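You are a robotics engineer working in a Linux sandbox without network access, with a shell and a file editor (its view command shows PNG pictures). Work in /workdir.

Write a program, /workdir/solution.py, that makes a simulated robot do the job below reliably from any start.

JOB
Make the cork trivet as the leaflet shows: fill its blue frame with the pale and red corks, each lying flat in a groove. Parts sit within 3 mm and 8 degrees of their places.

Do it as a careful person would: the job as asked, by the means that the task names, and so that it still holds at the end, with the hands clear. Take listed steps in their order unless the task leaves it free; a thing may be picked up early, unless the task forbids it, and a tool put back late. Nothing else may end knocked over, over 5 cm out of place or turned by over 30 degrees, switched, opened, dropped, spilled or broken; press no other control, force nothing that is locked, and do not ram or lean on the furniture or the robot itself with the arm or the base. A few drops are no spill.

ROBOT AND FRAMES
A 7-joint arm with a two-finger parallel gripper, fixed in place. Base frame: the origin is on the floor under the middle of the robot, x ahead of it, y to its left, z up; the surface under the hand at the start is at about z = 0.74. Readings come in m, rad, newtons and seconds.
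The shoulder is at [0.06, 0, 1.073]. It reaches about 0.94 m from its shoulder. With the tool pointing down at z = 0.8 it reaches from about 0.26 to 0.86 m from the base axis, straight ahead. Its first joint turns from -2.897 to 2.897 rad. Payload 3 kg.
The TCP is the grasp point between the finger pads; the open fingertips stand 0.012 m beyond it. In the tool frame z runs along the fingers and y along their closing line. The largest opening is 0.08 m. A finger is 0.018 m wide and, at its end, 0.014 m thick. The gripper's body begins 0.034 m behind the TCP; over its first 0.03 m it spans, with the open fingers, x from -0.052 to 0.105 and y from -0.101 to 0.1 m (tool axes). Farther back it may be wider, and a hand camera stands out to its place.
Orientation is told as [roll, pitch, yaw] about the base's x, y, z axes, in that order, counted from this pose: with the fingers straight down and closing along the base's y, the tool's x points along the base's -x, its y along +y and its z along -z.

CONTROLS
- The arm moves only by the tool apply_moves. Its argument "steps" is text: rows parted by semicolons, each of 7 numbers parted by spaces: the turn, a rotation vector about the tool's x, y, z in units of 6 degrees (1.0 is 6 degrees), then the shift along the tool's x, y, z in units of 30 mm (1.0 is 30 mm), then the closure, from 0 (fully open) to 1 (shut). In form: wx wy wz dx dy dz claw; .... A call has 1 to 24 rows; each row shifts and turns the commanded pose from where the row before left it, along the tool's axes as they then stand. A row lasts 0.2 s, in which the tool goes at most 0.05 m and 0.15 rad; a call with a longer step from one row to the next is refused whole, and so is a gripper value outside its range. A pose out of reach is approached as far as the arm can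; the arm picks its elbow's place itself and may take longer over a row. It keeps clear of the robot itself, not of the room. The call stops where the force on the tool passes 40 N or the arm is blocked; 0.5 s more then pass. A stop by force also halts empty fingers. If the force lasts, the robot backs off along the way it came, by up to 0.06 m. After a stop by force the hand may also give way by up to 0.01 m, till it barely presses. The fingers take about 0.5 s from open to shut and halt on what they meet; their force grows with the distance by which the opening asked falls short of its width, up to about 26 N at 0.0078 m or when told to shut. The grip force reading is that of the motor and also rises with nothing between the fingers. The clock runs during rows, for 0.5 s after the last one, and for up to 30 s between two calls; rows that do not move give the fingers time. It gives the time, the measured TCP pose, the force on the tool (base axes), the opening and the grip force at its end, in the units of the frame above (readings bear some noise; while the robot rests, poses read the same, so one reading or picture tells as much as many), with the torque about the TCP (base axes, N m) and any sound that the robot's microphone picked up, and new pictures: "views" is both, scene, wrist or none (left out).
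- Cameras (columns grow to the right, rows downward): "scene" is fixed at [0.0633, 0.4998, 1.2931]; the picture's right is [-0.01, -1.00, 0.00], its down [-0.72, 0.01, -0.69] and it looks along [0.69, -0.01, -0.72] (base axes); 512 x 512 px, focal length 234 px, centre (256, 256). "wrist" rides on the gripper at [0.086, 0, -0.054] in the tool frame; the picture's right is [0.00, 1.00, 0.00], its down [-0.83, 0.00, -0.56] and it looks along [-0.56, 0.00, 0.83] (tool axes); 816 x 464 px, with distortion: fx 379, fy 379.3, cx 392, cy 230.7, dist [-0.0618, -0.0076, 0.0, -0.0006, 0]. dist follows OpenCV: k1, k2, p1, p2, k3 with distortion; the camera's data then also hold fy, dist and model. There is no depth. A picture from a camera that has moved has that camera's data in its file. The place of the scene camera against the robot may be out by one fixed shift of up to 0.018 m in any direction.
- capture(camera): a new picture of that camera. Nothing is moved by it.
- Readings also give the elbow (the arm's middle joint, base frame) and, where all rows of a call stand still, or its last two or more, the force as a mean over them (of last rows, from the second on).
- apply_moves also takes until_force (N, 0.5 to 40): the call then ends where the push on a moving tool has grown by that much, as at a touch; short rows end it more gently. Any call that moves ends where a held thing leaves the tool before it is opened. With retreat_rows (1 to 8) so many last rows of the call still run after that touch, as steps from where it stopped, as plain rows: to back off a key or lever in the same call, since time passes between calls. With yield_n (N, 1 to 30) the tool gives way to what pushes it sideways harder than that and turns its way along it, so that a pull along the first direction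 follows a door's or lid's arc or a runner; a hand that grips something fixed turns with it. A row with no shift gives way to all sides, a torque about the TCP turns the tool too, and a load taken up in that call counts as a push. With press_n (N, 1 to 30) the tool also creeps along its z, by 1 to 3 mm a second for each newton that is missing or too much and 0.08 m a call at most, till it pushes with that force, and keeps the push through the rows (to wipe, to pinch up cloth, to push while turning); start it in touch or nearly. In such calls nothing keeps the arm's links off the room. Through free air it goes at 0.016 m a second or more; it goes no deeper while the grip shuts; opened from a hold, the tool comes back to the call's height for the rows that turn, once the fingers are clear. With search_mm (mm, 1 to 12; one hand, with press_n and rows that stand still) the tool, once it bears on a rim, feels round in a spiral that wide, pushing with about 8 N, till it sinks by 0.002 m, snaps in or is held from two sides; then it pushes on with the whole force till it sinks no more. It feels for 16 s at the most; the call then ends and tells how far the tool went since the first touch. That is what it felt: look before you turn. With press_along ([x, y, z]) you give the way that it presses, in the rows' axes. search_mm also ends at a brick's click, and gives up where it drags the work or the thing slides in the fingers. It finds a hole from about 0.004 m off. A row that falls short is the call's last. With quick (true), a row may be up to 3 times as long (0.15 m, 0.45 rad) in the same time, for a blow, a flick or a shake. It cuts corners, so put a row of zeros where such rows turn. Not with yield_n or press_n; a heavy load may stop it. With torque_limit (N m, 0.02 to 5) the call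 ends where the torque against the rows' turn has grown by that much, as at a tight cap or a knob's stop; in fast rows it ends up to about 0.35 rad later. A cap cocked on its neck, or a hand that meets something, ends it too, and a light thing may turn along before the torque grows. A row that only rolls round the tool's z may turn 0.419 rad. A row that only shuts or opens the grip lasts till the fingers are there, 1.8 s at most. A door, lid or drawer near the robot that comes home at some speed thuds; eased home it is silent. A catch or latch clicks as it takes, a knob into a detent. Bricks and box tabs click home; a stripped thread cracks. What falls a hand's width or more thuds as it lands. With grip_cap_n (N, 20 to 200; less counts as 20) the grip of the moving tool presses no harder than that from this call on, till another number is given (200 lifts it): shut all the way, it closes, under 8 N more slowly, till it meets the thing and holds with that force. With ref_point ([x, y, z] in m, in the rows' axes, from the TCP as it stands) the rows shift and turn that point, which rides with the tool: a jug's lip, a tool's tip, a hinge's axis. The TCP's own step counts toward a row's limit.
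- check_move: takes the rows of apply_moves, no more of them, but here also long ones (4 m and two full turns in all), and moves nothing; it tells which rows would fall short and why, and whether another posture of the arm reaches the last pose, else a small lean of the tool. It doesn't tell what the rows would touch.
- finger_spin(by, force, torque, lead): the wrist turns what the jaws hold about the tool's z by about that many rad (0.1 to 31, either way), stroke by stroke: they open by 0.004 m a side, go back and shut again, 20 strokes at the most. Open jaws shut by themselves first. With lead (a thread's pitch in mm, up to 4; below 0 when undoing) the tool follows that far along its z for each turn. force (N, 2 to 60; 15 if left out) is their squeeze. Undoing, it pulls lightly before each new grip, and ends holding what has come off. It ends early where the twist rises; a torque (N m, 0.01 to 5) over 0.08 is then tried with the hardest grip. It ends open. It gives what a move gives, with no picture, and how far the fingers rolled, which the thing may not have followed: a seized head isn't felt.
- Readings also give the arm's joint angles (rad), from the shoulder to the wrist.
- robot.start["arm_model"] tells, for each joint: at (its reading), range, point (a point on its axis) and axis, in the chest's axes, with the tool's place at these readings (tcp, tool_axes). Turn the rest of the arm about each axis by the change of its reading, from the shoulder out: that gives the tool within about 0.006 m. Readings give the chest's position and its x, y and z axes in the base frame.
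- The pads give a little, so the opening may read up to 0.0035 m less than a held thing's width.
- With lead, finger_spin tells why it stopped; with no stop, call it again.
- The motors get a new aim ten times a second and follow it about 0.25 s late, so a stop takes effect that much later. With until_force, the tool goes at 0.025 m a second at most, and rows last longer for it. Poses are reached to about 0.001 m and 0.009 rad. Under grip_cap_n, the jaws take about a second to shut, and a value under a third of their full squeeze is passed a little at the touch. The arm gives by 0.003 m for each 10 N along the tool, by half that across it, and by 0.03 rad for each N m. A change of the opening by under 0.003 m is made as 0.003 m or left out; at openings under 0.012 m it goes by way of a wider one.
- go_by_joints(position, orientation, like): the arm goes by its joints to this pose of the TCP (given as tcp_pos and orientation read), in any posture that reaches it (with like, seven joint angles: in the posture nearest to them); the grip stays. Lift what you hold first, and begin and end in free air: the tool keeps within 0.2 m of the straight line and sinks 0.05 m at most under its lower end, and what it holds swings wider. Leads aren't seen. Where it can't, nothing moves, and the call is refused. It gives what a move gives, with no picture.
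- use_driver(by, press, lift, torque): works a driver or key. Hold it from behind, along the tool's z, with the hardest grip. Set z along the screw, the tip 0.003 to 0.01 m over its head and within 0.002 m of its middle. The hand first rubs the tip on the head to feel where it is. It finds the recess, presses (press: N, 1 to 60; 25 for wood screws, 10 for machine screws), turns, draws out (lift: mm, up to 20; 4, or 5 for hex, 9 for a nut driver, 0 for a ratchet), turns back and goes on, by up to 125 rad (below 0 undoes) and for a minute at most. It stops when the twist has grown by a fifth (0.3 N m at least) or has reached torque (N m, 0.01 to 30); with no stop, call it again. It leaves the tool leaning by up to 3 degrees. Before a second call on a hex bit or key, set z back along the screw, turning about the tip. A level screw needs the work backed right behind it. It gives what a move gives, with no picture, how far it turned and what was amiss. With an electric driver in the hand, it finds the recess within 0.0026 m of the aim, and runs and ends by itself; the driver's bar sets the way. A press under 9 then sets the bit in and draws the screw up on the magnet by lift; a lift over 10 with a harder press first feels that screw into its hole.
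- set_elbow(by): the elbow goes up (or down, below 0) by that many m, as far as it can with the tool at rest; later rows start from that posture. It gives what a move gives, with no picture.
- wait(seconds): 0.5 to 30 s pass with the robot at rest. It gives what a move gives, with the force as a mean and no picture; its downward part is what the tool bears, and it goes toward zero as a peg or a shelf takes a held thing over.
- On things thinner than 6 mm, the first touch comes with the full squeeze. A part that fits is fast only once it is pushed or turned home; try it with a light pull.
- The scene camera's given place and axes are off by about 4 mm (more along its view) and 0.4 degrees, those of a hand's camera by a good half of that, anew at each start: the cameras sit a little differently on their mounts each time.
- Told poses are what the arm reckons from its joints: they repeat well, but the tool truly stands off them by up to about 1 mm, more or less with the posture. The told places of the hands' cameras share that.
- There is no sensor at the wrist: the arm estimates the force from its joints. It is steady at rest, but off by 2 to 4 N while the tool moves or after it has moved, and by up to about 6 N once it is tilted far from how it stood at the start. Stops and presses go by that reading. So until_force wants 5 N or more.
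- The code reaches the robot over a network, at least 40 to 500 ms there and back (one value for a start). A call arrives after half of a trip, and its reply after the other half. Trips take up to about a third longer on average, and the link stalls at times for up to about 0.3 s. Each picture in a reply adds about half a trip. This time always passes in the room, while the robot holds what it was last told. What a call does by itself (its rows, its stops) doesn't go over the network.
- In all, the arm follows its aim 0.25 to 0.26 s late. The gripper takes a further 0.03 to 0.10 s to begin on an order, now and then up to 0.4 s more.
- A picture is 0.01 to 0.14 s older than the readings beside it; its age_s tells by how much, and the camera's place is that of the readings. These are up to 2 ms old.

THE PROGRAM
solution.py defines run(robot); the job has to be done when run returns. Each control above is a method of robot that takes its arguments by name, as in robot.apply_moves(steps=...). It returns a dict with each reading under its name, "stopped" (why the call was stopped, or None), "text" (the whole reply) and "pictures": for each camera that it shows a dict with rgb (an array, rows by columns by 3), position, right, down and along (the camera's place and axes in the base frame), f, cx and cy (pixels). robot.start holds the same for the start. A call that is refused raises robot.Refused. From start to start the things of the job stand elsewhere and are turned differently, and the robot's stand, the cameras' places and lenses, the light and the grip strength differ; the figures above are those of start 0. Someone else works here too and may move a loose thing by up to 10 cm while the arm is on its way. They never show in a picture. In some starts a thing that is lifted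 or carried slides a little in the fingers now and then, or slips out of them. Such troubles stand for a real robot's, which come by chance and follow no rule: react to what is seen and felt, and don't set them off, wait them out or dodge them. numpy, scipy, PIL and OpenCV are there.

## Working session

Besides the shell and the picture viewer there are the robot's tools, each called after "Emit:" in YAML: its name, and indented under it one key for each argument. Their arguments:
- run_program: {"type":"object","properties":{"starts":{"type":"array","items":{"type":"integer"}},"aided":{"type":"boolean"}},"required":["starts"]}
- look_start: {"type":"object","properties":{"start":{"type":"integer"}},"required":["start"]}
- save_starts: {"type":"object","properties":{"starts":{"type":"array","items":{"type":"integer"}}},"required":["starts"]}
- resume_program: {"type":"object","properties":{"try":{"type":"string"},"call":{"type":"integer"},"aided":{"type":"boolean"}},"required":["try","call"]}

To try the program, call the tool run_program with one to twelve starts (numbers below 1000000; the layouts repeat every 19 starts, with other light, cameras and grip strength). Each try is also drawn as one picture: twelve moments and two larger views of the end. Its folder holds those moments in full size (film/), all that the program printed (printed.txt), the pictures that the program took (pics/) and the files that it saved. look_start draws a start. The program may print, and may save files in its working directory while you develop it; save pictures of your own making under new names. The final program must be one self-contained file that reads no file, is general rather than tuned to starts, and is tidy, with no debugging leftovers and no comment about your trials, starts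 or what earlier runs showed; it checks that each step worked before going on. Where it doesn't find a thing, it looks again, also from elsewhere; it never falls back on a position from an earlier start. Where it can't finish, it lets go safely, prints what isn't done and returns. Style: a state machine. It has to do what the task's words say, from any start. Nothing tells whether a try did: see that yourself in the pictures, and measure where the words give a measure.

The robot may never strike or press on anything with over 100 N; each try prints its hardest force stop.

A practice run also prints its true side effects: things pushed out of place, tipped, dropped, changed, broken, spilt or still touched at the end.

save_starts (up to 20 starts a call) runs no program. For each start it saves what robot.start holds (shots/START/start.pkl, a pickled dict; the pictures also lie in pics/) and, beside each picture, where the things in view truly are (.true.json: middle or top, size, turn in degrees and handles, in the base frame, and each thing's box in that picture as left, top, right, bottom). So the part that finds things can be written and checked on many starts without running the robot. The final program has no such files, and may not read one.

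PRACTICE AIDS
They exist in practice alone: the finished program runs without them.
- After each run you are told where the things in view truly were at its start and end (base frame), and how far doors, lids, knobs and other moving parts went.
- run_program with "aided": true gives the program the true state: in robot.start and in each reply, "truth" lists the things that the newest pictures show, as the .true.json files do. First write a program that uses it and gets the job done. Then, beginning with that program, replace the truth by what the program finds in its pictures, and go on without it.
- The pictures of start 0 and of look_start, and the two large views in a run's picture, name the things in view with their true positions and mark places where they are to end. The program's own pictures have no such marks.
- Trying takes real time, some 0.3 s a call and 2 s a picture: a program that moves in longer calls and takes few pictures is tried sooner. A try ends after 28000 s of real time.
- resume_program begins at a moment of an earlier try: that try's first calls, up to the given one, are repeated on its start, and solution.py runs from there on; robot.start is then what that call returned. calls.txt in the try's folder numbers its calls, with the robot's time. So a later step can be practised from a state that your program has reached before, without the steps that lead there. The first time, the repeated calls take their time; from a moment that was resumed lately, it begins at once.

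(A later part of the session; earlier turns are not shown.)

```bash
cd /workdir && cat src/30_frame.py src/35_camera.py src/40_room.py
```

```text
# --------------------------------------------------------------------------------- the frame

@dataclass
class Frame:
    """The frame's place.  Pale grooves run along its x axis, red ones along its y axis."""
    centre: np.ndarray
    yaw: float

    def to_world(self, local):
        return local @ about_z(self.yaw).T + self.centre

    def to_local(self, points):
        return (points - self.centre) @ about_z(self.yaw)

    def shifted(self, change):
        return Frame(self.centre + [change[0], change[1], 0], self.yaw + change[2])

    def distance(self, points):
        """Level distance from the frame's outline, below zero inside it."""
        over = abs(self.to_local(points)[..., :2]) - FRAME_HALF
        return np.linalg.norm(np.maximum(over, 0), axis=-1) + np.minimum(over.max(-1), 0)


def spot_frames(view, around, half):
    """Frames that blue patches of the right size and shape suggest, the best first."""
    step = 0.003
    grid = grid_on_plane(at_height(around, FRAME_HEIGHT * 0.7), 0.0, half, half, step)
    colours, in_sight = view.plan(grid)
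    blue = (looks(BLUE, colours) & in_sight).astype(np.uint8)
    blue = cv2.morphologyEx(blue, cv2.MORPH_CLOSE, np.ones((3, 3), np.uint8))
    spots = []
    for outline in cv2.findContours(blue, cv2.RETR_EXTERNAL, cv2.CHAIN_APPROX_SIMPLE)[0]:
        (column, row), sides, turn = cv2.minAreaRect(outline)
        sides = np.array(sides) * step
        if sides.min() > 0.05 and 0.12 < sides.max() < 0.24:
            misfit = abs(sides - 2 * FRAME_HALF).sum() + 0.2 * (1 - cv2.contourArea(cv2.convexHull(outline)) * step ** 2 / sides.prod())
            spots.append((misfit, Frame(at_height(grid[0, 0] + [column * step, row * step, 0], 0), np.radians(turn))))
    return sorted(spots, key=lambda spot: spot[0])


def line_samples(view, frame, local, along, across):
    """Pixels of points on lines of the frame, with the picture's normals to those lines."""
    pixels = view.project(frame.to_world(local))
    tangents = view.project(frame.to_world(local + 0.001 * along)) - pixels
    outward = view.project(frame.to_world(local + 0.001 * across)) - pixels
    normals = unit(tangents[:, ::-1] * [-1, 1] + 1e-9)
    return pixels, normals * np.where((normals * outward).sum(1) < 0, -1, 1)[:, None]


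def outline_marks(view, frame, reach):
    """Points of the frame's outline, where they are seen, their normals, and how many were sought."""
    spread = np.linspace(-0.074, 0.074, 38)
    eye = frame.to_local(view.origin)
    local, along, across = [], [], []
    for side in range(4):
        out, aside = heading(side * np.pi / 2), heading((side + 1) * np.pi / 2)
        height = 0.0 if eye @ out > FRAME_HALF else FRAME_HEIGHT
        local.append(out * FRAME_HALF + UP * height + spread[:, None] * aside)
        along.append(np.tile(aside, (len(spread), 1)))
        across.append(np.tile(out, (len(spread), 1)))
    local, along, across = map(np.concatenate, (local, along, across))
    pixels, normals = line_samples(view, frame, local, along, across)
    offsets, good = find_edges(view, BLUE, pixels, normals, reach, smear=2)
    return local[good], (pixels + normals * offsets[:, None])[good], normals[good], int(view.shows(pixels, 6).sum())


def divider_lines(turned=False):
    """Points on the dividers' tops, with the directions along and across them."""
    spread = np.linspace(-0.018, 0.018, 6)
    x_axis, y_axis = np.eye(3)[:2]
    lines = []
    for i, j in itertools.product((-1, 0, 1), repeat=2):
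        middle = np.array([i * CELL_PITCH, j * CELL_PITCH, DIVIDER_HEIGHT])
        lines.append((middle, x_axis, y_axis) if (i + j) % 2 == turned else (middle, y_axis, x_axis))
    for i, j in itertools.product((-1, 0, 1), (-0.5, 0.5)):
        lines.append((np.array([i * CELL_PITCH, j * CELL_PITCH, DIVIDER_HEIGHT]), x_axis, y_axis))
        lines.append((np.array([j * CELL_PITCH, i * CELL_PITCH, DIVIDER_HEIGHT]), y_axis, x_axis))
    return (np.concatenate([middle + spread[:, None] * along for middle, along, _ in lines]),
            np.repeat([line[1] for line in lines], len(spread), 0),
            np.repeat([line[2] for line in lines], len(spread), 0))


def divider_marks(view, frame, reach):
    """Points of the dividers' bright tops, where they are seen, their normals and their brightness."""
    local, along, across = divider_lines()
    pixels, normals = line_samples(view, frame, local, along, across)
    offsets, colours, in_sight = profiles(view, pixels, normals, reach, smear=3)
    ridge = -gaussian_filter1d(np.log(colours.mean(2) + 4), 1.6, order=2, axis=1)
    found, _, height = peaks(offsets, ridge)
    good = in_sight.all(1) & (height > 0.004) & looks(BLUE, colours[:, 0]) & looks(BLUE, colours[:, -1])
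    return local[good], (pixels + normals * found[:, None])[good], normals[good], height[good]


def mark_errors(view, frame, marks):
    local, pixels, normals = marks[:3]
    return ((view.project(frame.to_world(local)) - pixels) * normals).sum(1)


def fit_frame(view, frame, reaches, slack=0.02):
    """Fit the frame's outline; returns the frame and the share of the outline in sight that agrees."""
    guess = frame
    for reach in reaches:
        marks = outline_marks(view, frame, reach)
        if len(marks[0]) < 12:
            return guess, 0.0

        def errors(change):
            prior = change / [slack, slack, slack / FRAME_HALF]
            return np.concatenate([mark_errors(view, guess.shifted(change), marks), prior])

        start = [*(frame.centre - guess.centre)[:2], frame.yaw - guess.yaw]
        frame = guess.shifted(least_squares(errors, start, loss="soft_l1", x_scale=0.001).x)
    return frame, float((abs(mark_errors(view, frame, marks)) < 2.5).sum() / max(marks[3], 30))


def turn_to_weave(views, frame):
    """Of the two ways that a square outline allows, the frame whose dividers show in the views."""
    options = [frame, frame.shifted([0, 0, np.pi / 2])]
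    scores = [sum(np.minimum(divider_marks(view, option, 2)[3], 0.03).sum() for view in views) for option in options]
    return options[int(np.argmax(scores))]


# --------------------------------------------------------------------------- the hand camera

def box_corners(low, high):
    return np.array(list(itertools.product(*zip(low, high))))


def finger_boxes(gap):
    """Fingertips and finger shanks as (low, high) corners in tool axes."""
    boxes = []
    for side in (-1, 1):
        for half_width, inner, outer, low, high in ((0.009, 0.0, 0.0145, -0.006, TIP_BEYOND_TCP),
                                                    (0.0105, 0.004, 0.020, -0.018, -0.006),
                                                    (0.0105, 0.004, 0.027, -0.036, -0.018)):
            near, far = sorted((side * (gap / 2 + inner), side * (gap / 2 + outer)))
            boxes.append(((-half_width, near, low), (half_width, far, high)))
    return boxes


class HandCamera:
    """The hand camera's true mount and colour cast, measured on the frame and the table."""

    def __init__(self, reply):
        told = View(reply["pictures"]["wrist"])
        tcp, axes = measured_pose(reply)
        self.offset = (told.origin - tcp) @ axes
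        self.axes = Rotation.from_matrix(told.axes @ axes).as_matrix()
        self.correction = np.zeros(6)
        self.white = np.ones(3)

    def place(self, view, reply, correction):
        tcp, axes = measured_pose(reply)
        view.origin = tcp + axes @ (self.offset + correction[:3])
        view.axes = Rotation.from_rotvec(correction[3:]).as_matrix() @ self.axes @ axes.T
        return view

    def view(self, reply):
        view = self.place(View(reply["pictures"]["wrist"], self.white), reply, self.correction)
        tcp, axes = measured_pose(reply)
        for low, high in finger_boxes(reply["finger_gap"]):
            view.hide(box_corners(np.subtract(low, 0.001), np.add(high, 0.001)) @ axes.T + tcp)
        return view

    def balance(self, reply, frame):
        """Take the table round the frame for neutral grey."""
        view = self.view(reply)
        grid = grid_on_plane(frame.centre, frame.yaw, 0.13, 0.13, 0.003)
        colours, in_sight = view.plan(grid)
        colours = colours[in_sight & (frame.distance(grid) > 0.012)] * self.white
        shares = colours / np.maximum(colours.mean(1, keepdims=True), 1)
        keep = np.ones(len(shares), bool)
        for width in (0.15, 0.08, 0.04):
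            white = np.median(shares[keep], 0)
            keep = abs(shares - white).max(1) < width
        self.white = white

    def calibrate(self, replies, frame):
        """Fit the mount and the empty frame to views from several sides.

        Returns the frame and the worst view's median error in pixels.
        """
        views = [self.view(reply) for reply in replies]
        for stage, reach in enumerate((16, 6, 3, 2)):
            if stage == 2:
                frame = turn_to_weave(views, frame)
            marks = [outline_marks(view, frame, reach)[:3] for view in views]
            if stage >= 2:
                marks = [[np.concatenate(pair) for pair in zip(found, divider_marks(view, frame, reach))]
                         for view, found in zip(views, marks)]

            def view_errors(values):
                return [mark_errors(self.place(view, reply, values[:6]), frame.shifted(values[6:]), found)
                        for view, reply, found in zip(views, replies, marks)]

            def errors(values):
                return np.concatenate([*view_errors(values), values[:3] / 0.003, values[3:6] / 0.006])

            values = least_squares(errors, [*self.correction, 0, 0, 0], loss="soft_l1" if stage < 2 else "cauchy",
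                                   f_scale=0.7, x_scale=0.001).x
            worst = max(np.median(abs(e)) if len(e) > 60 else np.inf for e in view_errors(values))
            self.correction, frame = values[:6], frame.shifted(values[6:])
        return frame, worst


# ------------------------------------------------------------------ the leaflet and the table

@dataclass
class Leaflet:
    """The leaning sheet behind the frame: middle of its foot, the level way into it, and its lean."""
    foot: np.ndarray
    yaw: float
    lean: float

    def axes(self):
        """Columns: along the foot to the left, up the sheet, and into it."""
        back = heading(self.yaw)
        return np.column_stack([heading(self.yaw + np.pi / 2), UP * np.cos(self.lean) + back * np.sin(self.lean),
                                back * np.cos(self.lean) - UP * np.sin(self.lean)])

    def points(self, left, up):
        return self.foot + left[None, :, None] * self.axes()[:, 0] + up[:, None, None] * self.axes()[:, 1]

    def solid(self):
        """Points on the sheet and down the sides of the stand behind it."""
        sheet = self.points(np.linspace(-0.5, 0.5, 43) * LEAFLET_WIDTH, np.linspace(0, LEAFLET_HEIGHT, 31))
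        sides = sheet[:, [0, -1]].reshape(-1, 3)
        stand = [at_height(p, h) for p in sides for h in np.arange(0, p[2] - TABLE_Z, 0.02)]
        return np.concatenate([sheet.reshape(-1, 3), stand])

    def hide_in(self, view):
        left, up = np.linspace(-0.5, 0.5, 9) * (LEAFLET_WIDTH + 0.006), np.linspace(0.004, LEAFLET_HEIGHT + 0.01, 7)
        sheet = self.points(left, up)
        for row, column in itertools.product(range(len(up) - 1), range(len(left) - 1)):
            view.hide(sheet[row:row + 2, column:column + 2].reshape(-1, 3))


def matched_points(first, second):
    """Places of the marks that two views share."""
    found = []
    for view in (first, second):
        grey = view.rgb.mean(2)
        grey = np.clip(grey * 220 / np.percentile(grey, 98), 0, 255).astype(np.uint8)
        found.append(cv2.SIFT_create(contrastThreshold=0.02).detectAndCompute(grey, 1 - view.hidden))
    if min(len(marks) for marks, _ in found) < 10:
        return np.zeros((0, 3))
    pairs = [a for a, b in cv2.BFMatcher().knnMatch(found[0][1], found[1][1], k=2) if a.distance < 0.8 * b.distance]
    if not pairs:
        return np.zeros((0, 3))
    rays = first.rays([found[0][0][pair.queryIdx].pt for pair in pairs])
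    others = second.rays([found[1][0][pair.trainIdx].pt for pair in pairs])
    base, across = second.origin - first.origin, np.cross(rays, others)
    sine = np.maximum(np.linalg.norm(across, axis=1), 1e-6)
    depth = (np.cross(base, others) * across).sum(1) / sine ** 2
    good = (abs(across @ base) / sine < 0.003) & (sine > 0.12) & (depth > 0.1) & (depth < 0.8)
    return (first.origin + rays * depth[:, None])[good]


def find_leaflet(views, frame):
    """The sheet's plane from its print as seen from several places, then its side edges; or None."""
    points = np.concatenate([matched_points(a, b) for a, b in itertools.combinations(views, 2)])
    points = points[(points[:, 2] > TABLE_Z + 0.025) & (frame.distance(points) < 0.35)]
    if len(points) < 25:
        return None
    triples = points[np.random.default_rng(0).integers(len(points), size=(600, 3))]
    normals = unit(np.cross(triples[:, 1] - triples[:, 0], triples[:, 2] - triples[:, 0]) + 1e-12)
    near = abs(points @ normals.T - (triples[:, 0] * normals).sum(1)) < 0.004
    on_sheet = near[:, np.argmax(near.sum(0) * (abs(normals[:, 2]) < 0.7))]
    for _ in range(4):
        middle = points[on_sheet].mean(0)
        normal = np.linalg.svd(points[on_sheet] - middle, full_matrices=False)[2][2]
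        on_sheet = abs((points - middle) @ normal) < 0.004
        if on_sheet.sum() < 20:
            return None
    normal *= np.sign(normal @ (middle - frame.centre))
    back = heading(yaw_of(normal))
    leaflet = Leaflet(frame.centre + back * ((middle - frame.centre) @ normal) / (back @ normal),
                      yaw_of(normal), float(np.arcsin(-normal[2])))

    step, band = 0.002, 3
    left = np.arange(-0.36, 0.36, step)
    edge, count = np.zeros(len(left)), np.zeros(len(left))
    for view in views:
        colours, in_sight = view.plan(leaflet.points(left, np.arange(0.008, 0.09, 0.004)))
        logs = np.log(cv2.blur(colours, (band, 1)).mean(2) + 4)
        seen = np.roll(in_sight, band, 1) & np.roll(in_sight, -band, 1)
        edge += (np.clip(np.roll(logs, -band + 1, 1) - np.roll(logs, band - 1, 1), -0.3, 0.3) * seen).sum(0)
        count += seen.sum(0)
    edge /= np.maximum(count, 20)
    width = round(LEAFLET_WIDTH / step)
    contrast = gaussian_filter1d(edge[:-width] - edge[width:], 1)
    if contrast.max() < 0.12:
        return None
    return replace(leaflet, foot=leaflet.foot + leaflet.axes()[:, 0] * (left[np.argmax(contrast)] + LEAFLET_WIDTH / 2))


@dataclass
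class Table:
    """The table top as a rectangle: a point on it, the way to the wall, and its extents from that point."""
    origin: np.ndarray
    yaw: float
    low: np.ndarray
    high: np.ndarray

    def to_local(self, points):
        """Coordinates towards the wall and to the left."""
        return ((points - self.origin) @ about_z(self.yaw))[..., :2]

    def to_world(self, back, left, height=0.0):
        return self.origin + about_z(self.yaw) @ [back, left, height]

    def inside(self, points):
        """Distance to the nearest edge, below zero off the table."""
        local = self.to_local(points)
        return np.minimum(local - self.low, self.high - local).min(-1)


def find_table(views, frame, leaflet):
    """The rectangle of grey that the frame stands on, or None."""
    step = 0.004
    grid = grid_on_plane(frame.centre, leaflet.yaw, 0.4, 0.75, step)
    votes = np.zeros(grid.shape[:2])
    for view in views:
        colours, in_sight = view.plan(grid)
        votes += np.where(looks_grey(cv2.blur(colours, (3, 3))), 1.0, -1.0) * in_sight / np.linalg.norm(grid - view.origin, axis=2) ** 2
    votes = np.sign(votes)
    votes[frame.distance(grid) < 0.01] = 1

    def best_span(coordinate, weights):
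        """The stretch of a coordinate through zero in which grey outweighs the rest the most."""
        edges = np.arange(-0.9, 0.9, step)
        totals = np.concatenate([[0], np.cumsum(np.histogram(coordinate, edges, weights=weights)[0])])
        half = len(edges) // 2
        low, high = np.argmin(totals[:half]), half + np.argmax(totals[half:])
        return totals[high] - totals[low], edges[low], edges[high]

    options = []
    for yaw in leaflet.yaw + np.radians(np.arange(-15, 15.1, 0.5)):
        local = (grid - frame.centre) @ about_z(yaw)
        near = abs(local[..., 1]) < 0.42
        options.append((*best_span(local[near, 0], votes[near]), yaw))
    _, front, wall, yaw = max(options)
    local = (grid - frame.centre) @ about_z(yaw)
    strip = (local[..., 0] > front) & (local[..., 0] < wall)
    _, right, left = best_span(local[strip, 1], votes[strip] - 0.2)
    if wall - front < 2 * FRAME_HALF + 0.05 or left - right < LEAFLET_WIDTH:
        return None
    return Table(frame.centre, yaw, np.array([front, right]), np.array([wall, left]))
```

```bash
cd /workdir && cat src/50_corks.py src/60_arm.py
```

```text
# ---------------------------------------------------------------------------------- the corks

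@dataclass(eq=False)
class Cork:
    colour: str
    centre: np.ndarray
    axis: np.ndarray

    def height(self):
        return self.centre[2] - TABLE_Z

    def slope(self):
        return float(np.arcsin(min(abs(self.axis[2]), 1.0)))

    def carried(self, turn, shift):
        return Cork(self.colour, turn @ self.centre + shift, turn @ self.axis)

    def rim_points(self, first, along, angles):
        """Points on the mantle; `first` is the direction of angle zero."""
        second = np.cross(self.axis, first)
        return (self.centre + along[:, None] * self.axis
                + CORK_RADIUS * (np.cos(angles)[:, None] * first + np.sin(angles)[:, None] * second))

    def surface(self, rings=9, spokes=12):
        first = unit(np.cross(self.axis, UP if self.slope() < 1.2 else heading(0.0)))
        along, angles = np.meshgrid(np.linspace(-0.5, 0.5, rings) * CORK_LENGTH, np.arange(spokes) * 2 * np.pi / spokes)
        return self.rim_points(first, along.ravel(), angles.ravel())

    def silhouette(self, eye, count=12):
        """Points of the outline as seen from `eye`, and the outline's direction at each."""
        lengthwise = (eye - self.centre) @ self.axis
        sideways = eye - self.centre - lengthwise * self.axis + 1e-9
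        grazing = np.arccos(min(CORK_RADIUS / np.linalg.norm(sideways), 0.99))
        spread = np.linspace(-0.9, 0.9, count)
        along, angles = [spread * CORK_LENGTH / 2] * 2, [np.full(count, grazing), np.full(count, -grazing)]
        for end in (-1, 1):
            face_shows = end * lengthwise > CORK_LENGTH / 2
            along.append(np.full(count, end * CORK_LENGTH / 2))
            angles.append(np.pi + spread * (np.pi - grazing) * 0.9 if face_shows else spread * grazing * 0.9)
        along, angles = np.concatenate(along), np.concatenate(angles)
        points = self.rim_points(unit(sideways), along, angles)
        directions = np.cross(self.axis, points - self.centre) / CORK_RADIUS
        directions[:2 * count] = self.axis
        return points, directions


def lying_cork(colour, point, yaw, base=0.0):
    return Cork(colour, at_height(point, base + CORK_RADIUS), heading(yaw))


def cork_outline(view, cork, count=12):
    points, directions = cork.silhouette(view.origin, count)
    pixels = view.project(points)
    normals = unit((view.project(points + 0.0005 * directions) - pixels)[:, ::-1] * [-1, 1] + 1e-9)
    outward = ((pixels - view.project(cork.centre)) * normals).sum(1)
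    return points, pixels, normals * np.where(outward < 0, -1, 1)[:, None]


def fit_cork(view, cork, shifts, turns, reaches=(6, 4, 2, 2), above=-np.inf):
    """Fit a cork's outline, as far as it lies higher than `above` over the table.

    Rows of `shifts` and `turns` are the ways in which it is free, each as long as is likely.
    Returns the cork, the share of its outline in sight that agrees, and the share in sight.
    """
    shifts, turns = np.reshape(shifts, (-1, 3)), np.reshape(turns, (-1, 3))
    guess, amounts = cork, np.zeros(len(shifts) + len(turns))
    for reach in (*reaches, None):
        points, pixels, normals = cork_outline(view, cork)
        in_sight = view.shows(pixels, 4) & (points[:, 2] > TABLE_Z + above)
        offsets, good = find_edges(view, cork.colour, pixels, normals, reach or 2)
        good &= in_sight
        if reach is None or good.sum() < 6:
            return cork, float((good & (abs(offsets) < 1.5)).sum() / max(in_sight.sum(), 12)), float(in_sight.mean())
        motions = [np.broadcast_to(s, points.shape) for s in shifts] + [np.cross(t, points - cork.centre) for t in turns]
        slopes = np.column_stack([((view.project(points + 0.01 * m) - pixels) * normals).sum(1) / 0.01 for m in motions])[good]
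        change = np.zeros_like(amounts)
        for scale in (reach, reach / 2, reach / 3, reach / 3):
            weighted = slopes.T / (1 + ((offsets[good] - slopes @ change) / scale) ** 2)
            change = np.linalg.solve(weighted @ slopes + np.eye(len(amounts)), weighted @ offsets[good] - amounts)
        amounts = amounts + change
        cork = Cork(guess.colour, guess.centre + amounts[:len(shifts)] @ shifts,
                    Rotation.from_rotvec(amounts[len(shifts):] @ turns).apply(guess.axis))


LEVEL_SHIFTS = np.array([[0.01, 0, 0], [0, 0.01, 0]])


def cork_pixels(view, cork):
    """The part of the picture that a cork covers."""
    cover = np.zeros(view.hidden.shape, np.uint8)
    pixels = view.project(cork.surface(2, 24))
    if pixels.min() > -1e3:
        cv2.fillConvexPoly(cover, cv2.convexHull(np.rint(pixels * 8).astype(np.int32)), 1, shift=3)
    return cover.astype(bool)


def colour_mask(view, colour):
    return looks(colour, cv2.GaussianBlur(view.rgb, (0, 0), 0.8)) & (view.hidden == 0)


def mask_at(mask, pixels):
    index = np.clip(np.rint(pixels), 0, np.array(mask.shape[::-1]) - 1).astype(int)
    return mask[index[..., 1], index[..., 0]]


def best_cover(view, coloured, unexplained, centres, shapes):
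    """Of the corks `shapes`, each tried at all `centres`, those that best explain a coloured patch."""
    options = []
    for shape in shapes:
        rim = shape.silhouette(view.origin, 6)[0] - shape.centre
        margin = 0.002 * unit(rim)
        places = centres[:, None] + UP * (shape.centre[2] - centres[0, 2])
        inner, outer = view.project(places + np.concatenate([rim - margin, rim / 2])), view.project(places + rim + margin)
        fill = np.where(view.shows(inner), 1.5 * mask_at(coloured, inner) + 0.5 * mask_at(unexplained, inner) - 1, 0.2)
        clear = view.shows(outer) & ~mask_at(unexplained, outer)
        score = fill.mean(1) + 0.6 * clear.mean(1)
        options.append((score.max(), replace(shape, centre=places[np.argmax(score), 0])))
    return [cork for _, cork in sorted(options, key=lambda option: -option[0])]


def find_corks(view, allowed, colours=(PALE, RED)):
    """Corks that lie or stand on the table where `allowed(points)` holds, each with a measure of its fit."""
    rows, columns = np.mgrid[0:view.size[1]:2, 0:view.size[0]:2]
    found = []
    for colour in colours:
        coloured = colour_mask(view, colour)
        spots = np.column_stack([columns[coloured[::2, ::2]], rows[coloured[::2, ::2]]])
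        if not len(spots):
            continue
        rays = view.rays(spots)
        places = view.origin + rays * ((TABLE_Z + CORK_RADIUS - view.origin[2]) / np.minimum(rays[:, 2], -0.05))[:, None]
        keep = allowed(places) & (rays[:, 2] < -0.3)
        spots, places = spots[keep], places[keep]
        _, first = np.unique(np.rint(places[:, :2] / 0.003), axis=0, return_index=True)
        spots, places = spots[first], places[first]
        patches = mask_at(cv2.connectedComponents(coloured.astype(np.uint8))[1], spots)
        unexplained = coloured.copy()
        for patch in np.unique(patches):
            left = patches == patch
            while left.sum() > 35:
                centres = places[left][::1 + left.sum() // 500]
                middle = centres.mean(0)
                shapes = [lying_cork(colour, middle, yaw) for yaw in np.radians(np.arange(0, 180, 15))]
                shapes.append(Cork(colour, at_height(middle, CORK_LENGTH / 2), UP))
                fits = [fit_cork(view, guess, LEVEL_SHIFTS, UP * 0.3)
                        for guess in best_cover(view, coloured, unexplained, centres, shapes)[:2]]
                cork, agrees, in_sight = max(fits, key=lambda fit: fit[1])
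                cover = cork_pixels(view, cork)
                seen = cover & (view.hidden == 0)
                if agrees < 0.55 or in_sight < 0.5 or coloured[seen].mean() < 0.8 or unexplained[seen].mean() < 0.5:
                    break
                found.append((cork, agrees * in_sight))
                unexplained &= cv2.dilate(cover.astype(np.uint8), np.ones((5, 5), np.uint8)) == 0
                left &= mask_at(unexplained, spots)
    return found


# ------------------------------------------------------------------------------------ the arm

@dataclass
class Pose:
    """A pose of the tool.  With yaw zero the camera looks along the base's x; pitch leans the
    fingers away from the camera and roll tilts their closing line.  Yaw counts whole turns."""
    position: np.ndarray
    yaw: float
    roll: float = 0.0
    pitch: float = 0.0

    def axes(self):
        return Rotation.from_euler("ZXY", [self.yaw, self.roll, -self.pitch]).as_matrix() @ FINGERS_DOWN

    def angles(self):
        return np.array([self.yaw, self.roll, self.pitch])

    def shifted(self, shift):
        return replace(self, position=self.position + shift)

    def backed(self, distance):
        return self.shifted(-distance * self.axes()[:, 2])

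    def placing(self, tool_point, place):
        """The pose, turned like this one, that brings a point given in tool axes to `place`."""
        return replace(self, position=place - self.axes() @ tool_point)

    def steps_to(self, other, length, angle):
        """Evenly spaced poses that lead to `other`, at most that far apart."""
        shift, turn = other.position - self.position, other.angles() - self.angles()
        count = int(max(1, np.ceil(np.linalg.norm(shift) / length), np.ceil(abs(turn).sum() / angle)))
        return [Pose(self.position + shift * k / count, *(self.angles() + turn * k / count)) for k in range(1, count + 1)]


class Arm:
    """Moves the tool through poses, and knows what it can reach."""
    ROW_SHIFT, ROW_TURN, MAX_ROWS = 0.03, np.radians(6), 24
    TOUCH_FORCE = 8.0

    def __init__(self, robot):
        self.robot, self.reply = robot, robot.start
        self.aim = measured_pose(self.reply)
        self.opening = self.reply["finger_gap"]
        model = self.reply["arm_model"]
        shoulder, elbow, wrist = (np.array(model["point"][k]) for k in (1, 3, 5))
        to_tool = np.array(model["tcp"]) - wrist
        self.shoulder = shoulder + self.reply["chest position"]
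        self.stretch = np.linalg.norm(elbow - shoulder) + np.linalg.norm(wrist - elbow) - 0.014
        self.wrist_behind = to_tool @ model["axis"][6]
        self.wrist_aside = np.linalg.norm(np.cross(to_tool, model["axis"][6]))
        self.twist_range = -np.array(model["range"][6])[::-1] + np.radians([14, -14])

    def gap(self):
        return self.reply["finger_gap"]

    def bearing(self, position):
        return yaw_of(position - self.shoulder)

    def pose(self):
        position, axes = self.aim
        yaw, roll, pitch = Rotation.from_matrix(axes @ FINGERS_DOWN).as_euler("ZXY")
        expected = self.bearing(position) - self.reply["joint angles"][6]
        return Pose(position, expected + wrap(yaw - expected), roll, -pitch)

    def unwound(self, pose):
        """The same pose, with its yaw in the turn that the last joint can make."""
        middle = self.bearing(pose.position) + self.twist_range.mean()
        return replace(pose, yaw=middle + wrap(pose.yaw - middle))

    def wrist(self, pose):
        """Where the wrist stands, and how far the last joint is turned."""
        axes = pose.axes()
        behind = pose.position - self.wrist_behind * axes[:, 2]
        x, y, _ = (self.shoulder - behind) @ axes
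        roughly = pose.yaw - self.bearing(pose.position)
        return behind + self.wrist_aside * axes @ unit(np.array([x, y, 0])), roughly + wrap(np.arctan2(y, x) - roughly)

    def reaches(self, pose):
        wrist, twist = self.wrist(pose)
        return 0.25 < np.linalg.norm(wrist - self.shoulder) < self.stretch and self.twist_range[0] < twist < self.twist_range[1]

    def row(self, turn=(0, 0, 0), shift=(0, 0, 0)):
        values = [*np.divide(turn, self.ROW_TURN), *np.divide(shift, self.ROW_SHIFT), 1 - self.opening / FULL_OPENING]
        return " ".join(f"{value:.5f}" for value in values)

    def send(self, rows, goal, **options):
        """Run rows that lead to `goal`; tells whether the tool got there."""
        self.reply = self.robot.apply_moves(steps="; ".join(rows), **options)
        position, axes = measured_pose(self.reply)
        shift, turn = position - goal[0], Rotation.from_matrix(axes @ goal[1].T).as_rotvec()
        arrived = not self.reply["stopped"] and np.linalg.norm(shift) < 0.004 and np.linalg.norm(turn) < 0.03
        trust = 0.2 if arrived else 1.0
        self.aim = goal[0] + trust * shift, Rotation.from_rotvec(trust * turn).as_matrix() @ goal[1]
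        return arrived

    def move(self, path, look=False, feel=False, step=0.035):
        """Follow the poses; `look` ends with a picture, `feel` goes slowly and stops at a touch."""
        poses = [self.pose()]
        for pose in path:
            poses += poses[-1].steps_to(pose, 0.005 if feel else step, 0.13)
        poses = poses[1:] + poses[-1:]
        while poses:
            batch, poses = poses[:self.MAX_ROWS], poses[self.MAX_ROWS:]
            rows, (position, axes) = [], self.aim
            for pose in batch:
                rows.append(self.row(Rotation.from_matrix(axes.T @ pose.axes()).as_rotvec(), (pose.position - position) @ axes))
                position, axes = pose.position, pose.axes()
            options = {"until_force": self.TOUCH_FORCE} if feel else {}
            if look and not poses:
                options["views"] = "wrist"
            if not self.send(rows, (position, axes), **options):
                return False
        return True

    def set_opening(self, opening):
        self.opening = float(np.clip(opening, 0, FULL_OPENING))
        self.send([self.row()] * 2, self.aim)

    def look(self):
        self.send([self.row()], self.aim, views="wrist")
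        return self.reply
```

```bash
cd /workdir && cat src/70_plan.py dev/t_plan.py dev/geo.py
```

```text
# ----------------------------------------------------------------------------------- planning

BY_ENDS, BY_SIDES, SKEW = "ends", "sides", "skew"
GRIP_WIDTH = {BY_ENDS: CORK_LENGTH, BY_SIDES: 2 * CORK_RADIUS}
# How far the cork's axis lies beyond the fingertips.  Shallow grips let it sink into its groove
# while the fingers stay over its neighbours.
GRIP_LEAD = {BY_ENDS: 0.005, BY_SIDES: -0.003}
GRIP_PLAY, RELEASE_PLAY = 0.010, 0.005
HOVER, CARRY_HEIGHT = 0.055, 0.047
SEATED_TOP = FLOOR_HEIGHT + 2 * CORK_RADIUS

# The hand's body, the box and the camera on it, and the wrist, as (low, high) in tool axes.
BODY_BOXES = [((-0.022, -0.102, -0.064), (0.022, 0.102, -0.034)),
              ((-0.032, -0.104, -0.160), (0.032, 0.104, -0.064)),
              ((-0.053, -0.024, -0.095), (0.0, 0.024, -0.034)),
              ((0.0, -0.024, -0.125), (0.108, 0.024, -0.038)),
              ((-0.052, -0.052, -0.300), (0.052, 0.052, -0.100))]
WRIST_RADIUS = 0.08


@dataclass(eq=False)
class Groove:
    step: int
    colour: str
    x: float
    y: float
    filled: bool = False

    def cork(self, frame):
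        """The cork as it is to lie here."""
        return lying_cork(self.colour, frame.to_world(np.array([self.x, self.y, 0])),
                          frame.yaw + (np.pi / 2 if self.colour == RED else 0), FLOOR_HEIGHT)


def leaflet_grooves():
    """The grooves in the order of the leaflet's steps: row by row from +y, pale before red."""
    cells = [(2, PALE, -1, 1), (2, PALE, 1, 1), (3, RED, 0, 1), (4, PALE, 0, 0), (5, RED, -1, 0), (5, RED, 1, 0),
             (6, PALE, -1, -1), (6, PALE, 1, -1), (7, RED, 0, -1)]
    return [Groove(step, colour, (i + side * (colour == RED)) * CELL_PITCH, (j + side * (colour == PALE)) * CELL_PITCH)
            for step, colour, i, j in cells for side in (0.25, -0.25)]


@dataclass
class Grip:
    """A way to take a cork."""
    cork: Cork
    kind: str
    pose: Pose
    opening: float
    cost: float

    def held(self):
        """The cork in tool axes."""
        axes = self.pose.axes()
        return self.cork.carried(axes.T, -axes.T @ self.pose.position)


def box_distance(points, boxes):
    """Least distance of the points from the boxes."""
    if not len(points):
        return np.inf
    low, high = np.array(boxes).transpose(1, 0, 2)[:, :, None]
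    over = np.maximum(low - points, points - high)
    return float((np.linalg.norm(np.maximum(over, 0), axis=2) + np.minimum(over.max(2), 0)).min())


class Scene:
    """What is known to stand on the table, and which poses and paths keep clear of it."""

    def __init__(self, arm, frame, leaflet, table):
        self.arm, self.frame, self.leaflet, self.table = arm, frame, leaflet, table
        self.leaflet_points = leaflet.solid()
        self.grooves = leaflet_grooves()
        self.loose = []

    def seated(self):
        return [groove.cork(self.frame) for groove in self.grooves if groove.filled]

    def small_things(self, without=None):
        """Points on the frame's top and on the corks."""
        spread = np.linspace(-FRAME_HALF, FRAME_HALF, 42)
        top = np.stack(np.meshgrid(spread, spread), -1).reshape(-1, 2)
        heights = np.where(abs(top).max(1) > FRAME_INNER_HALF - 0.004, FRAME_HEIGHT, DIVIDER_HEIGHT)
        corks = [cork.surface(9, 24) for cork in self.seated() + self.loose if cork is not without]
        return np.concatenate([self.frame.to_world(np.column_stack([top, heights])), *corks])

    def room(self, pose):
        """Distance of the hand and the wrist from the leaflet, the wall and the next tables' things."""
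        axes, wrist = pose.axes(), self.arm.wrist(pose)[0]
        boxes = BODY_BOXES + finger_boxes(FULL_OPENING)
        corners = np.concatenate([box_corners(*box) for box in boxes]) @ axes.T + pose.position
        back, left = self.table.to_local(corners).T
        beyond_ends = np.maximum(left - self.table.high[1], self.table.low[1] - left)[corners[:, 2] < TABLE_Z + 0.2]
        local = (self.leaflet_points - pose.position) @ axes
        return min(box_distance(local[abs(local[:, :2]).max(1) < 0.15], boxes),
                   np.linalg.norm(self.leaflet_points - wrist, axis=1).min() - WRIST_RADIUS,
                   self.table.high[0] - max(back.max(), self.table.to_local(wrist)[0] + WRIST_RADIUS),
                   0.04 - beyond_ends.max(initial=-1))

    @staticmethod
    def finger_room(pose, gap, things):
        """Distance of the fingers from the table and the small things; the body counts 4 mm larger."""
        axes = pose.axes()
        local = (things - pose.position) @ axes
        local = local[abs(local).max(1) < 0.14]
        distances = []
        for boxes, extra in ((finger_boxes(gap), 0.0), (BODY_BOXES, 0.004)):
            lowest = (np.concatenate([box_corners(*box) for box in boxes]) @ axes[2]).min() + pose.position[2] - TABLE_Z
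            distances.append(min(lowest, box_distance(local, boxes)) - extra)
        return min(distances)

    def allows(self, pose, margin=0.008):
        return self.arm.reaches(pose) and self.room(pose) > margin

    def route(self, start, goal, via=()):
        """Poses that lead to `goal`: straight if that is clear, else along the table's front; or None."""
        margin = min(0.008, self.room(start) - 0.001, self.room(goal) - 0.001)
        foot = self.table.to_local(self.leaflet.foot)[0]

        def drawn_back(pose, distance):
            back = self.table.to_local(pose.position)[0]
            return pose.shifted(heading(self.table.yaw) * min(foot - distance - back, 0))

        def raised(pose, height):
            return pose.shifted(UP * max(height - pose.position[2], 0))

        level = max(start.position[2], goal.position[2]) if abs(start.position[2] - goal.position[2]) < 0.06 else 0
        paths = [[*via, goal]]
        for distance in (0.06, 0.10, 0.14, 0.19):
            first, last = drawn_back(start, distance), drawn_back(goal, distance)
            paths += [[first, *via, goal], [*via, last, goal], [first, *via, last, goal],
                      [raised(first, level), replace(raised(first, level), roll=0.0, pitch=0.0), *via,
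                       replace(raised(last, level), roll=0.0, pitch=0.0), raised(last, level), goal]]
        things = self.small_things()
        low = min(0.012, self.finger_room(start, self.arm.opening, things) - 0.001)
        for path in paths:
            poses = (pose for a, b in zip([start, *path], path) for pose in a.steps_to(b, 0.02, 0.15))
            if all(self.allows(pose, margin) and self.finger_room(pose, self.arm.opening, things) > low for pose in poses):
                return path
        return None

    def square_grips(self, cork):
        """Grips by the ends or by the sides, with the pads square to the cork."""
        slope = np.arcsin(cork.axis[2])
        for flip in (0, 1):
            yaw, rise = yaw_of(cork.axis) + flip * np.pi, slope * (1 - 2 * flip)
            ways = [(BY_ENDS, yaw - np.pi / 2, rise, pitch, abs(pitch)) for pitch in np.radians([0, 12, -12, 22, -22, -32, -42])]
            ways += [(BY_SIDES, yaw, roll, rise, 0.3 + 3 * abs(roll)) for roll in np.radians([0, 10, -10])]
            for kind, *angles, cost in ways:
                pose = Pose(cork.centre, *angles).backed(TIP_BEYOND_TCP + GRIP_LEAD[kind])
                yield Grip(cork, kind, self.arm.unwound(pose), GRIP_WIDTH[kind] + GRIP_PLAY, cost)

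    def skew_grips(self, cork):
        """Deep grips with the hand turned any way, for a cork that no square grip gets at."""
        for skew, pitch in itertools.product(np.radians(np.arange(0, 360, 10)), np.radians([0, 12, 22, -12, -22, -32, -42])):
            depth = min(0.006, (0.008 - 0.009 * abs(np.sin(pitch))) / np.cos(pitch))
            pose = Pose(cork.centre, yaw_of(cork.axis) + skew, 0.0, pitch).backed(TIP_BEYOND_TCP - depth)
            across = (cork.surface(25, 24) - cork.centre) @ pose.axes()
            width = 2 * abs(across[abs(across[:, 0]) < 0.013, 1]).max()
            cost = 2 * abs(wrap(skew, np.pi / 2)) + 0.5 * abs(pitch)
            yield Grip(cork, SKEW, self.arm.unwound(pose), width + GRIP_PLAY, cost)

    def free_grips(self, cork, options):
        """Those of a cork's grips that are within reach and clear of all else, the best first."""
        things, free = self.small_things(without=cork), []
        for grip in options:
            poses = [grip.pose.backed(distance) for distance in (0, 0.012, HOVER)]
            if all(self.arm.reaches(pose) for pose in poses):
                play = min(self.finger_room(pose, grip.opening, things) for pose in poses)
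                room = min(self.room(pose) for pose in poses) if play > 0.002 else 0
                if room > 0.008:
                    twist = abs(self.arm.wrist(grip.pose)[1])
                    free.append(replace(grip, cost=grip.cost + 0.1 * twist + 100 * max(0.006 - play, 0) + 30 * max(0.02 - room, 0)))
        return sorted(free, key=lambda grip: grip.cost)

    def ways_to_lay(self, held, target):
        """Free poses that bring the cork `held` (in tool axes) to `target`, the most upright first."""
        below = unit(UP - held.axis[2] * held.axis)
        in_tool = np.array([held.axis, below, np.cross(held.axis, below)])
        ways = []
        for sign, lean in itertools.product((1, -1), np.radians([0, 7, -7, 14, -14, 21, -21])):
            axis = sign * target.axis
            down = Rotation.from_rotvec(lean * axis).apply(-UP)
            axes = np.column_stack([axis, down, np.cross(axis, down)]) @ in_tool
            yaw, roll, pitch = Rotation.from_matrix(axes @ FINGERS_DOWN).as_euler("ZXY")
            pose = self.arm.unwound(Pose(target.centre, yaw, roll, -pitch).placing(held.centre, target.centre))
            if abs(roll) < 0.2 and all(self.allows(pose.shifted(UP * lift), 0.007) for lift in (0.002, HOVER + 0.015)):
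                ways.append((abs(lean) + 0.03 * abs(self.arm.wrist(pose)[1]), pose))
        return [pose for _, pose in sorted(ways, key=lambda way: way[0])]

    def free_spots(self, colour, near):
        """Places to put a cork down where any grip can take it again, the nearest first."""
        foot = self.table.to_local(self.leaflet.foot)[0]
        spots = np.array([self.table.to_world(back, left, CORK_RADIUS)
                          for back in np.arange(self.table.low[0] + 0.06, foot - 0.05, 0.015)
                          for left in np.arange(self.table.low[1] + 0.12, self.table.high[1] - 0.12, 0.015)])
        free = self.frame.distance(spots) + 0.01
        for cork in self.loose:
            free = np.minimum(free, np.linalg.norm(spots - cork.centre, axis=1) - CORK_LENGTH / 2)
        costs = (np.linalg.norm(spots - near, axis=1) + 20 * np.maximum(0.06 - free, 0)
                 + 5 * np.maximum(self.table.to_local(spots)[:, 0] - foot + 0.125, 0)
                 + 5 * np.maximum(np.linalg.norm((spots - self.arm.shoulder)[:, :2], axis=1) - 0.72, 0))
        return [lying_cork(colour, spots[k], self.table.yaw) for k in np.argsort(costs)[:40] if free[k] > 0.03]

    def lowest_release(self, pose, gap):
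        """The pose, raised until the fingers clear the frame and the corks in it."""
        things = self.small_things()
        for lift in np.arange(0.0008, 0.04, 0.0005):
            if min(self.finger_room(pose.shifted(UP * lift), g, things) for g in (gap, gap + RELEASE_PLAY)) > 0.0012:
                break
        return pose.shifted(UP * lift)


import sys,glob,time; sys.path.insert(0,'/workdir/dev')
from geo import *
import sol as S
D=pickle.load(open('/workdir/dev/survey.pkl','rb'));C=pickle.load(open('/workdir/dev/corks.pkl','rb'))
class Rb: pass
for st in range(10):
    cam,f,lf,tb=D[st];rb=Rb();rb.start=load(st);arm=S.Arm(rb)
    if S.heading(f.yaw+np.pi/2)@S.heading(tb.yaw)<0: f=f.shifted([0,0,np.pi])
    sc=S.Scene(arm,f,lf,tb);sc.loose=[c for c in C[st] if c.slope()<.5][:18]
    t0=time.time();kinds=''
    for g in sc.grooves:
        ok=[]
        for k,held in ((S.BY_ENDS,S.Cork(g.colour,np.array([0,0,.017]),np.array([0,1.,0]))),(S.BY_SIDES,S.Cork(g.colour,np.array([0,0,.009]),np.array([1.,0,0])))):
            if sc.ways_to_lay(held,g.cork(f)): ok.append(k)
        kinds+={():'!',('ends',):'E',('sides',):'S',('ends','sides'):'b'}[tuple(ok)]
        G=[x for c in sc.loose if c.colour==g.colour for x in sc.free_grips(c,sc.square_grips(c))]
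        H=[x for x in G if x.kind in ok]
        if H:
            x=min(H,key=lambda x:x.cost);kinds+=x.kind[0]+(str(int(np.degrees(x.pose.pitch+x.pose.roll))) if abs(x.pose.pitch+x.pose.roll)>.01 else '')+' '
        elif G: x=min(G,key=lambda x:x.cost);kinds+='R '
        elif (G:=[x for c in sc.loose if c.colour==g.colour for x in sc.free_grips(c,sc.skew_grips(c))]):
            x=min(G,key=lambda x:x.cost);kinds+=f'K{np.degrees(S.wrap(x.pose.yaw-S.yaw_of(x.cork.axis),np.pi)):.0f}/{np.degrees(x.pose.pitch):.0f}/{sc.room(x.pose)*1e3:.0f} '
        else:
            x=None;c=[c for c in sc.loose if c.colour==g.colour][0];sc.loose.remove(c)
            kinds+=f'X{(tb.to_local(c.centre)-tb.to_local(lf.foot)).round(3)},{np.degrees(S.wrap(S.yaw_of(c.axis)-tb.yaw+np.pi/2,np.pi)):.0f},r{np.linalg.norm(c.centre[:2]-[.06,0]):.2f} '
        if x: sc.loose.remove(x.cork)
        g.filled=True
    print(st,kinds,round(time.time()-t0,1))
import numpy as np, cv2, pickle, json
from scipy.spatial.transform import Rotation as Rot
R0=np.diag([-1.,1.,-1.])
def load(i): return pickle.load(open(f'/workdir/shots/{i}/start.pkl','rb'))
def truth(i):
    t=json.load(open(f'/workdir/shots/{i}/pics/000_scene.true.json'))['things']
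    tw=json.load(open(f'/workdir/shots/{i}/pics/000_wrist.true.json'))['things']
    return list({(x['name'],tuple(x['centre'])):x for x in t+tw}.values())
def camR(p): return np.array([p['right'],p['down'],p['along']],float)
def K(p): return np.array([[p['f'],0,p['cx']],[0,p.get('fy',p['f']),p['cy']],[0,0,1.]])
def D(p): return np.array(p.get('dist',np.zeros(5)),float)
def project(p,X):
    c=(np.asarray(X,float)-p['position'])@camR(p).T
    x=c[...,0]/c[...,2];y=c[...,1]/c[...,2]
    k1,k2,p1,p2,k3=D(p);r=x*x+y*y
    g=1+r*(k1+r*(k2+r*k3))
    u=x*g+2*p1*x*y+p2*(r+2*x*x); v=y*g+p1*(r+2*y*y)+2*p2*x*y
    return np.stack([u*p['f']+p['cx'],v*p.get('fy',p['f'])+p['cy']],-1)
def rays(p,uv):
    n=cv2.undistortPoints(np.asarray(uv,float).reshape(-1,1,2),K(p),D(p)).reshape(-1,2)
    d=np.c_[n,np.ones(len(n))]@camR(p)
    return d/np.linalg.norm(d,axis=1)[:,None]
def onz(p,uv,z):
    d=rays(p,uv); o=np.asarray(p['position'])
    return o+d*((z-o[2])/d[:,2])[:,None]
def loadpic(path):
    p=json.load(open(path[:-4]+'.json'))
    for k in ('position','right','down','along'): p[k]=np.array(p[k],float)
    p['rgb']=cv2.imread(path)[...,::-1].copy()
    return p
def tile(ims,n):
    ims=list(ims)
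    while len(ims)%n: ims.append(np.zeros_like(ims[0]))
    return np.vstack([np.hstack(ims[i:i+n]) for i in range(0,len(ims),n)])
```

```bash
cd /workdir && cat dev/t_survey.py dev/t_corks.py && sed -n '/^def run/,$p' solution.py && ls runs && nproc && free -g
```

```text
import sys,glob,time; sys.path.insert(0,'/workdir/dev')
from geo import *
import sol as S
out={};ims=[]
for st in range(10):
    L=pickle.load(open(f'/workdir/runs/006_start{st}/log.pkl','rb'))
    t0=time.time()
    cam=S.HandCamera(L[0])
    fr=[t for t in truth(st) if 'frame' in t['name']][0];c=np.array(fr['centre'])
    f=S.spot_frames(cam.view(L[1]),c,0.3)[0][1]
    cam.balance(L[1],f)
    f,sh=S.fit_frame(cam.view(L[1]),f,(14,5))
    lf0=S.find_leaflet([cam.view(r) for r in L[1:3]],f)
    f,w=cam.calibrate([L[i] for i in (1,2,4,5,6)],f)
    t1=time.time()
    lf=S.find_leaflet([cam.view(L[i]) for i in (1,2,3,5,7)],f)
    V=[cam.view(r) for r in L[1:]]
    for v in V: lf.hide_in(v)
    tb=S.find_table(V,f,lf)
    d=lambda l:None if l is None else (tuple((tb.to_local(l.foot)*1e3).round().astype(int).tolist()),round(float(np.degrees(l.yaw-tb.yaw)),1),round(float(np.degrees(l.lean)),1))
    print(st,cam.white.round(2),round(sh,2),round(w,2),(cam.correction[:3]*1e3).round(1),np.degrees(cam.correction[3:]).round(1),((f.centre-c)[:2]*1e3).round(1),round(np.degrees(S.wrap(f.yaw-np.radians(fr['yaw']),np.pi)),1),'|',d(lf0),d(lf),'|',round(np.degrees(tb.yaw),1),tb.low.round(3),tb.high.round(3),round(np.degrees(S.wrap(f.yaw-tb.yaw,np.pi))),round(t1-t0,1),round(time.time()-t1,1))
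    out[st]=(cam,f,lf,tb)
    g=S.grid_on_plane(f.centre+S.heading(tb.yaw)*.05,tb.yaw-np.pi/2,0.7,0.25,0.002)[::-1]
    acc=0;ws=1e-9
    for v in V:
        col,ok=v.plan(g);wt=ok/np.linalg.norm(g-v.origin,axis=2)**8;acc=acc+col*wt[...,None];ws=ws+wt
    im=(acc/ws[...,None]*1.4).clip(0,255).astype('uint8')[...,::-1].copy()
    im[abs(tb.inside(g))<.0012]=(0,255,0)
    ims.append(im)
cv2.imwrite('/workdir/my/a.png',tile(ims,2))
pickle.dump(out,open('/workdir/dev/survey.pkl','wb'))
import sys,glob,time; sys.path.insert(0,'/workdir/dev')
from geo import *
import sol as S
D=pickle.load(open('/workdir/dev/survey.pkl','rb'));ims=[];ALL={}
for st in range(10):
    L=pickle.load(open(f'/workdir/runs/006_start{st}/log.pkl','rb'))
    cam,f,lf,tb=D[st];T=[t for t in truth(st) if 'cork' in t['name']]
    allc=[];o=[]
    for i,r in enumerate(L[1:]):
        v=cam.view(r);lf.hide_in(v);t0=time.time()
        F=S.find_corks(v,lambda p:tb.inside(p)>0);dt=time.time()-t0
        E=[]
        for c,q in F:
            t=min(T,key=lambda t:np.linalg.norm(c.centre-t['centre']));e=np.linalg.norm(c.centre-t['centre'])
            if e<.02: E.append((e*1e3,abs(np.degrees(S.wrap(S.yaw_of(c.axis)-np.radians(t['yaw']+90),np.pi))),q))
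            allc.append((q/np.linalg.norm(c.centre-v.origin),c))
        E=np.array(E);o.append(f"{len(F)}:{E[:,0].max():.1f}/{E[:,1].max():.0f}/{E[:,2].min():.2f}")
        if st in(2,9,7) and i in(2,6):
            im=(v.rgb*1.3).clip(0,255).astype('uint8')[...,::-1].copy()
            for c,q in F:
                for p in S.cork_outline(v,c)[1]: cv2.circle(im,tuple(np.rint(p).astype(int)),1,(0,255,0),-1)
            ims.append(im[::-1,::-1])
    M=[]
    for q,c in sorted(allc,key=lambda a:-a[0]):
        if all(np.linalg.norm(c.centre-m.centre)>.018 for m in M): M.append(c)
    ALL[st]=M
    print(st,' '.join(o),sum(c.colour=='pale' for c in M),sum(c.colour=='red' for c in M),round(dt,2))
cv2.imwrite('/workdir/my/a.png',tile(ims,2))
pickle.dump(ALL,open('/workdir/dev/corks.pkl','wb'))
def run(robot):
    import pickle
    r=robot.start
    log=[r]
    cmd=measured_pose(r)
    def go(p1,R1,claw=0,views='wrist'):
        nonlocal r,cmd
        rs=rows(*cmd,np.array(p1),R1,claw)
        cmd=(p1,R1)
        r=robot.apply_moves(steps=';'.join(rs+['0 0 0 0 0 0 %f'%claw]),views=views)
        log.append(r)
        if r['stopped']: print(r['stopped'])
    c=min([s for k in r['pictures'].values() for s in spot_frames(View(k),np.zeros(3),1.0)],key=lambda s:s[0])[1].centre
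    a=np.arctan2(c[1],c[0])
    def look(c,yaw,h,back):
        R=about_z(yaw)@FINGERS_DOWN
        go(c+UP*h-back*heading(yaw)-R@np.array([0.086,0,-0.054]),R)
    look(c,a,0.36,0.17)
    look(c+0.08*heading(a-np.pi/2),a,0.30,0.15)
    P=np.array([t['centre'][:2] for t in robot.start['truth'] if 'cork' in t['name']])
    u=np.linalg.svd(P-P.mean(0))[2][0];n=np.array([-u[1],u[0]]);n*=np.sign(n@c[:2]);b=yaw_of(n)
    look(c+0.27*heading(b-np.pi/2),b,0.35,0.17)
    look(c,b-1.2,0.24,0.11)
    look(c,b,0.20,0.11)
    look(c,b+1.2,0.24,0.11)
    look(c+0.27*heading(b+np.pi/2),b,0.35,0.17)
    pickle.dump(log,open('log.pkl','wb'))
002_start0
003_start0
003_start3
003_start5
004_start0
006_start0
006_start1
006_start2
006_start3
006_start4
006_start5
006_start6
006_start7
006_start8
006_start9
2
               total        used        free      shared  buff/cache   available
Mem:               3           0           3           0           0           3
Swap:              0           0           0
```

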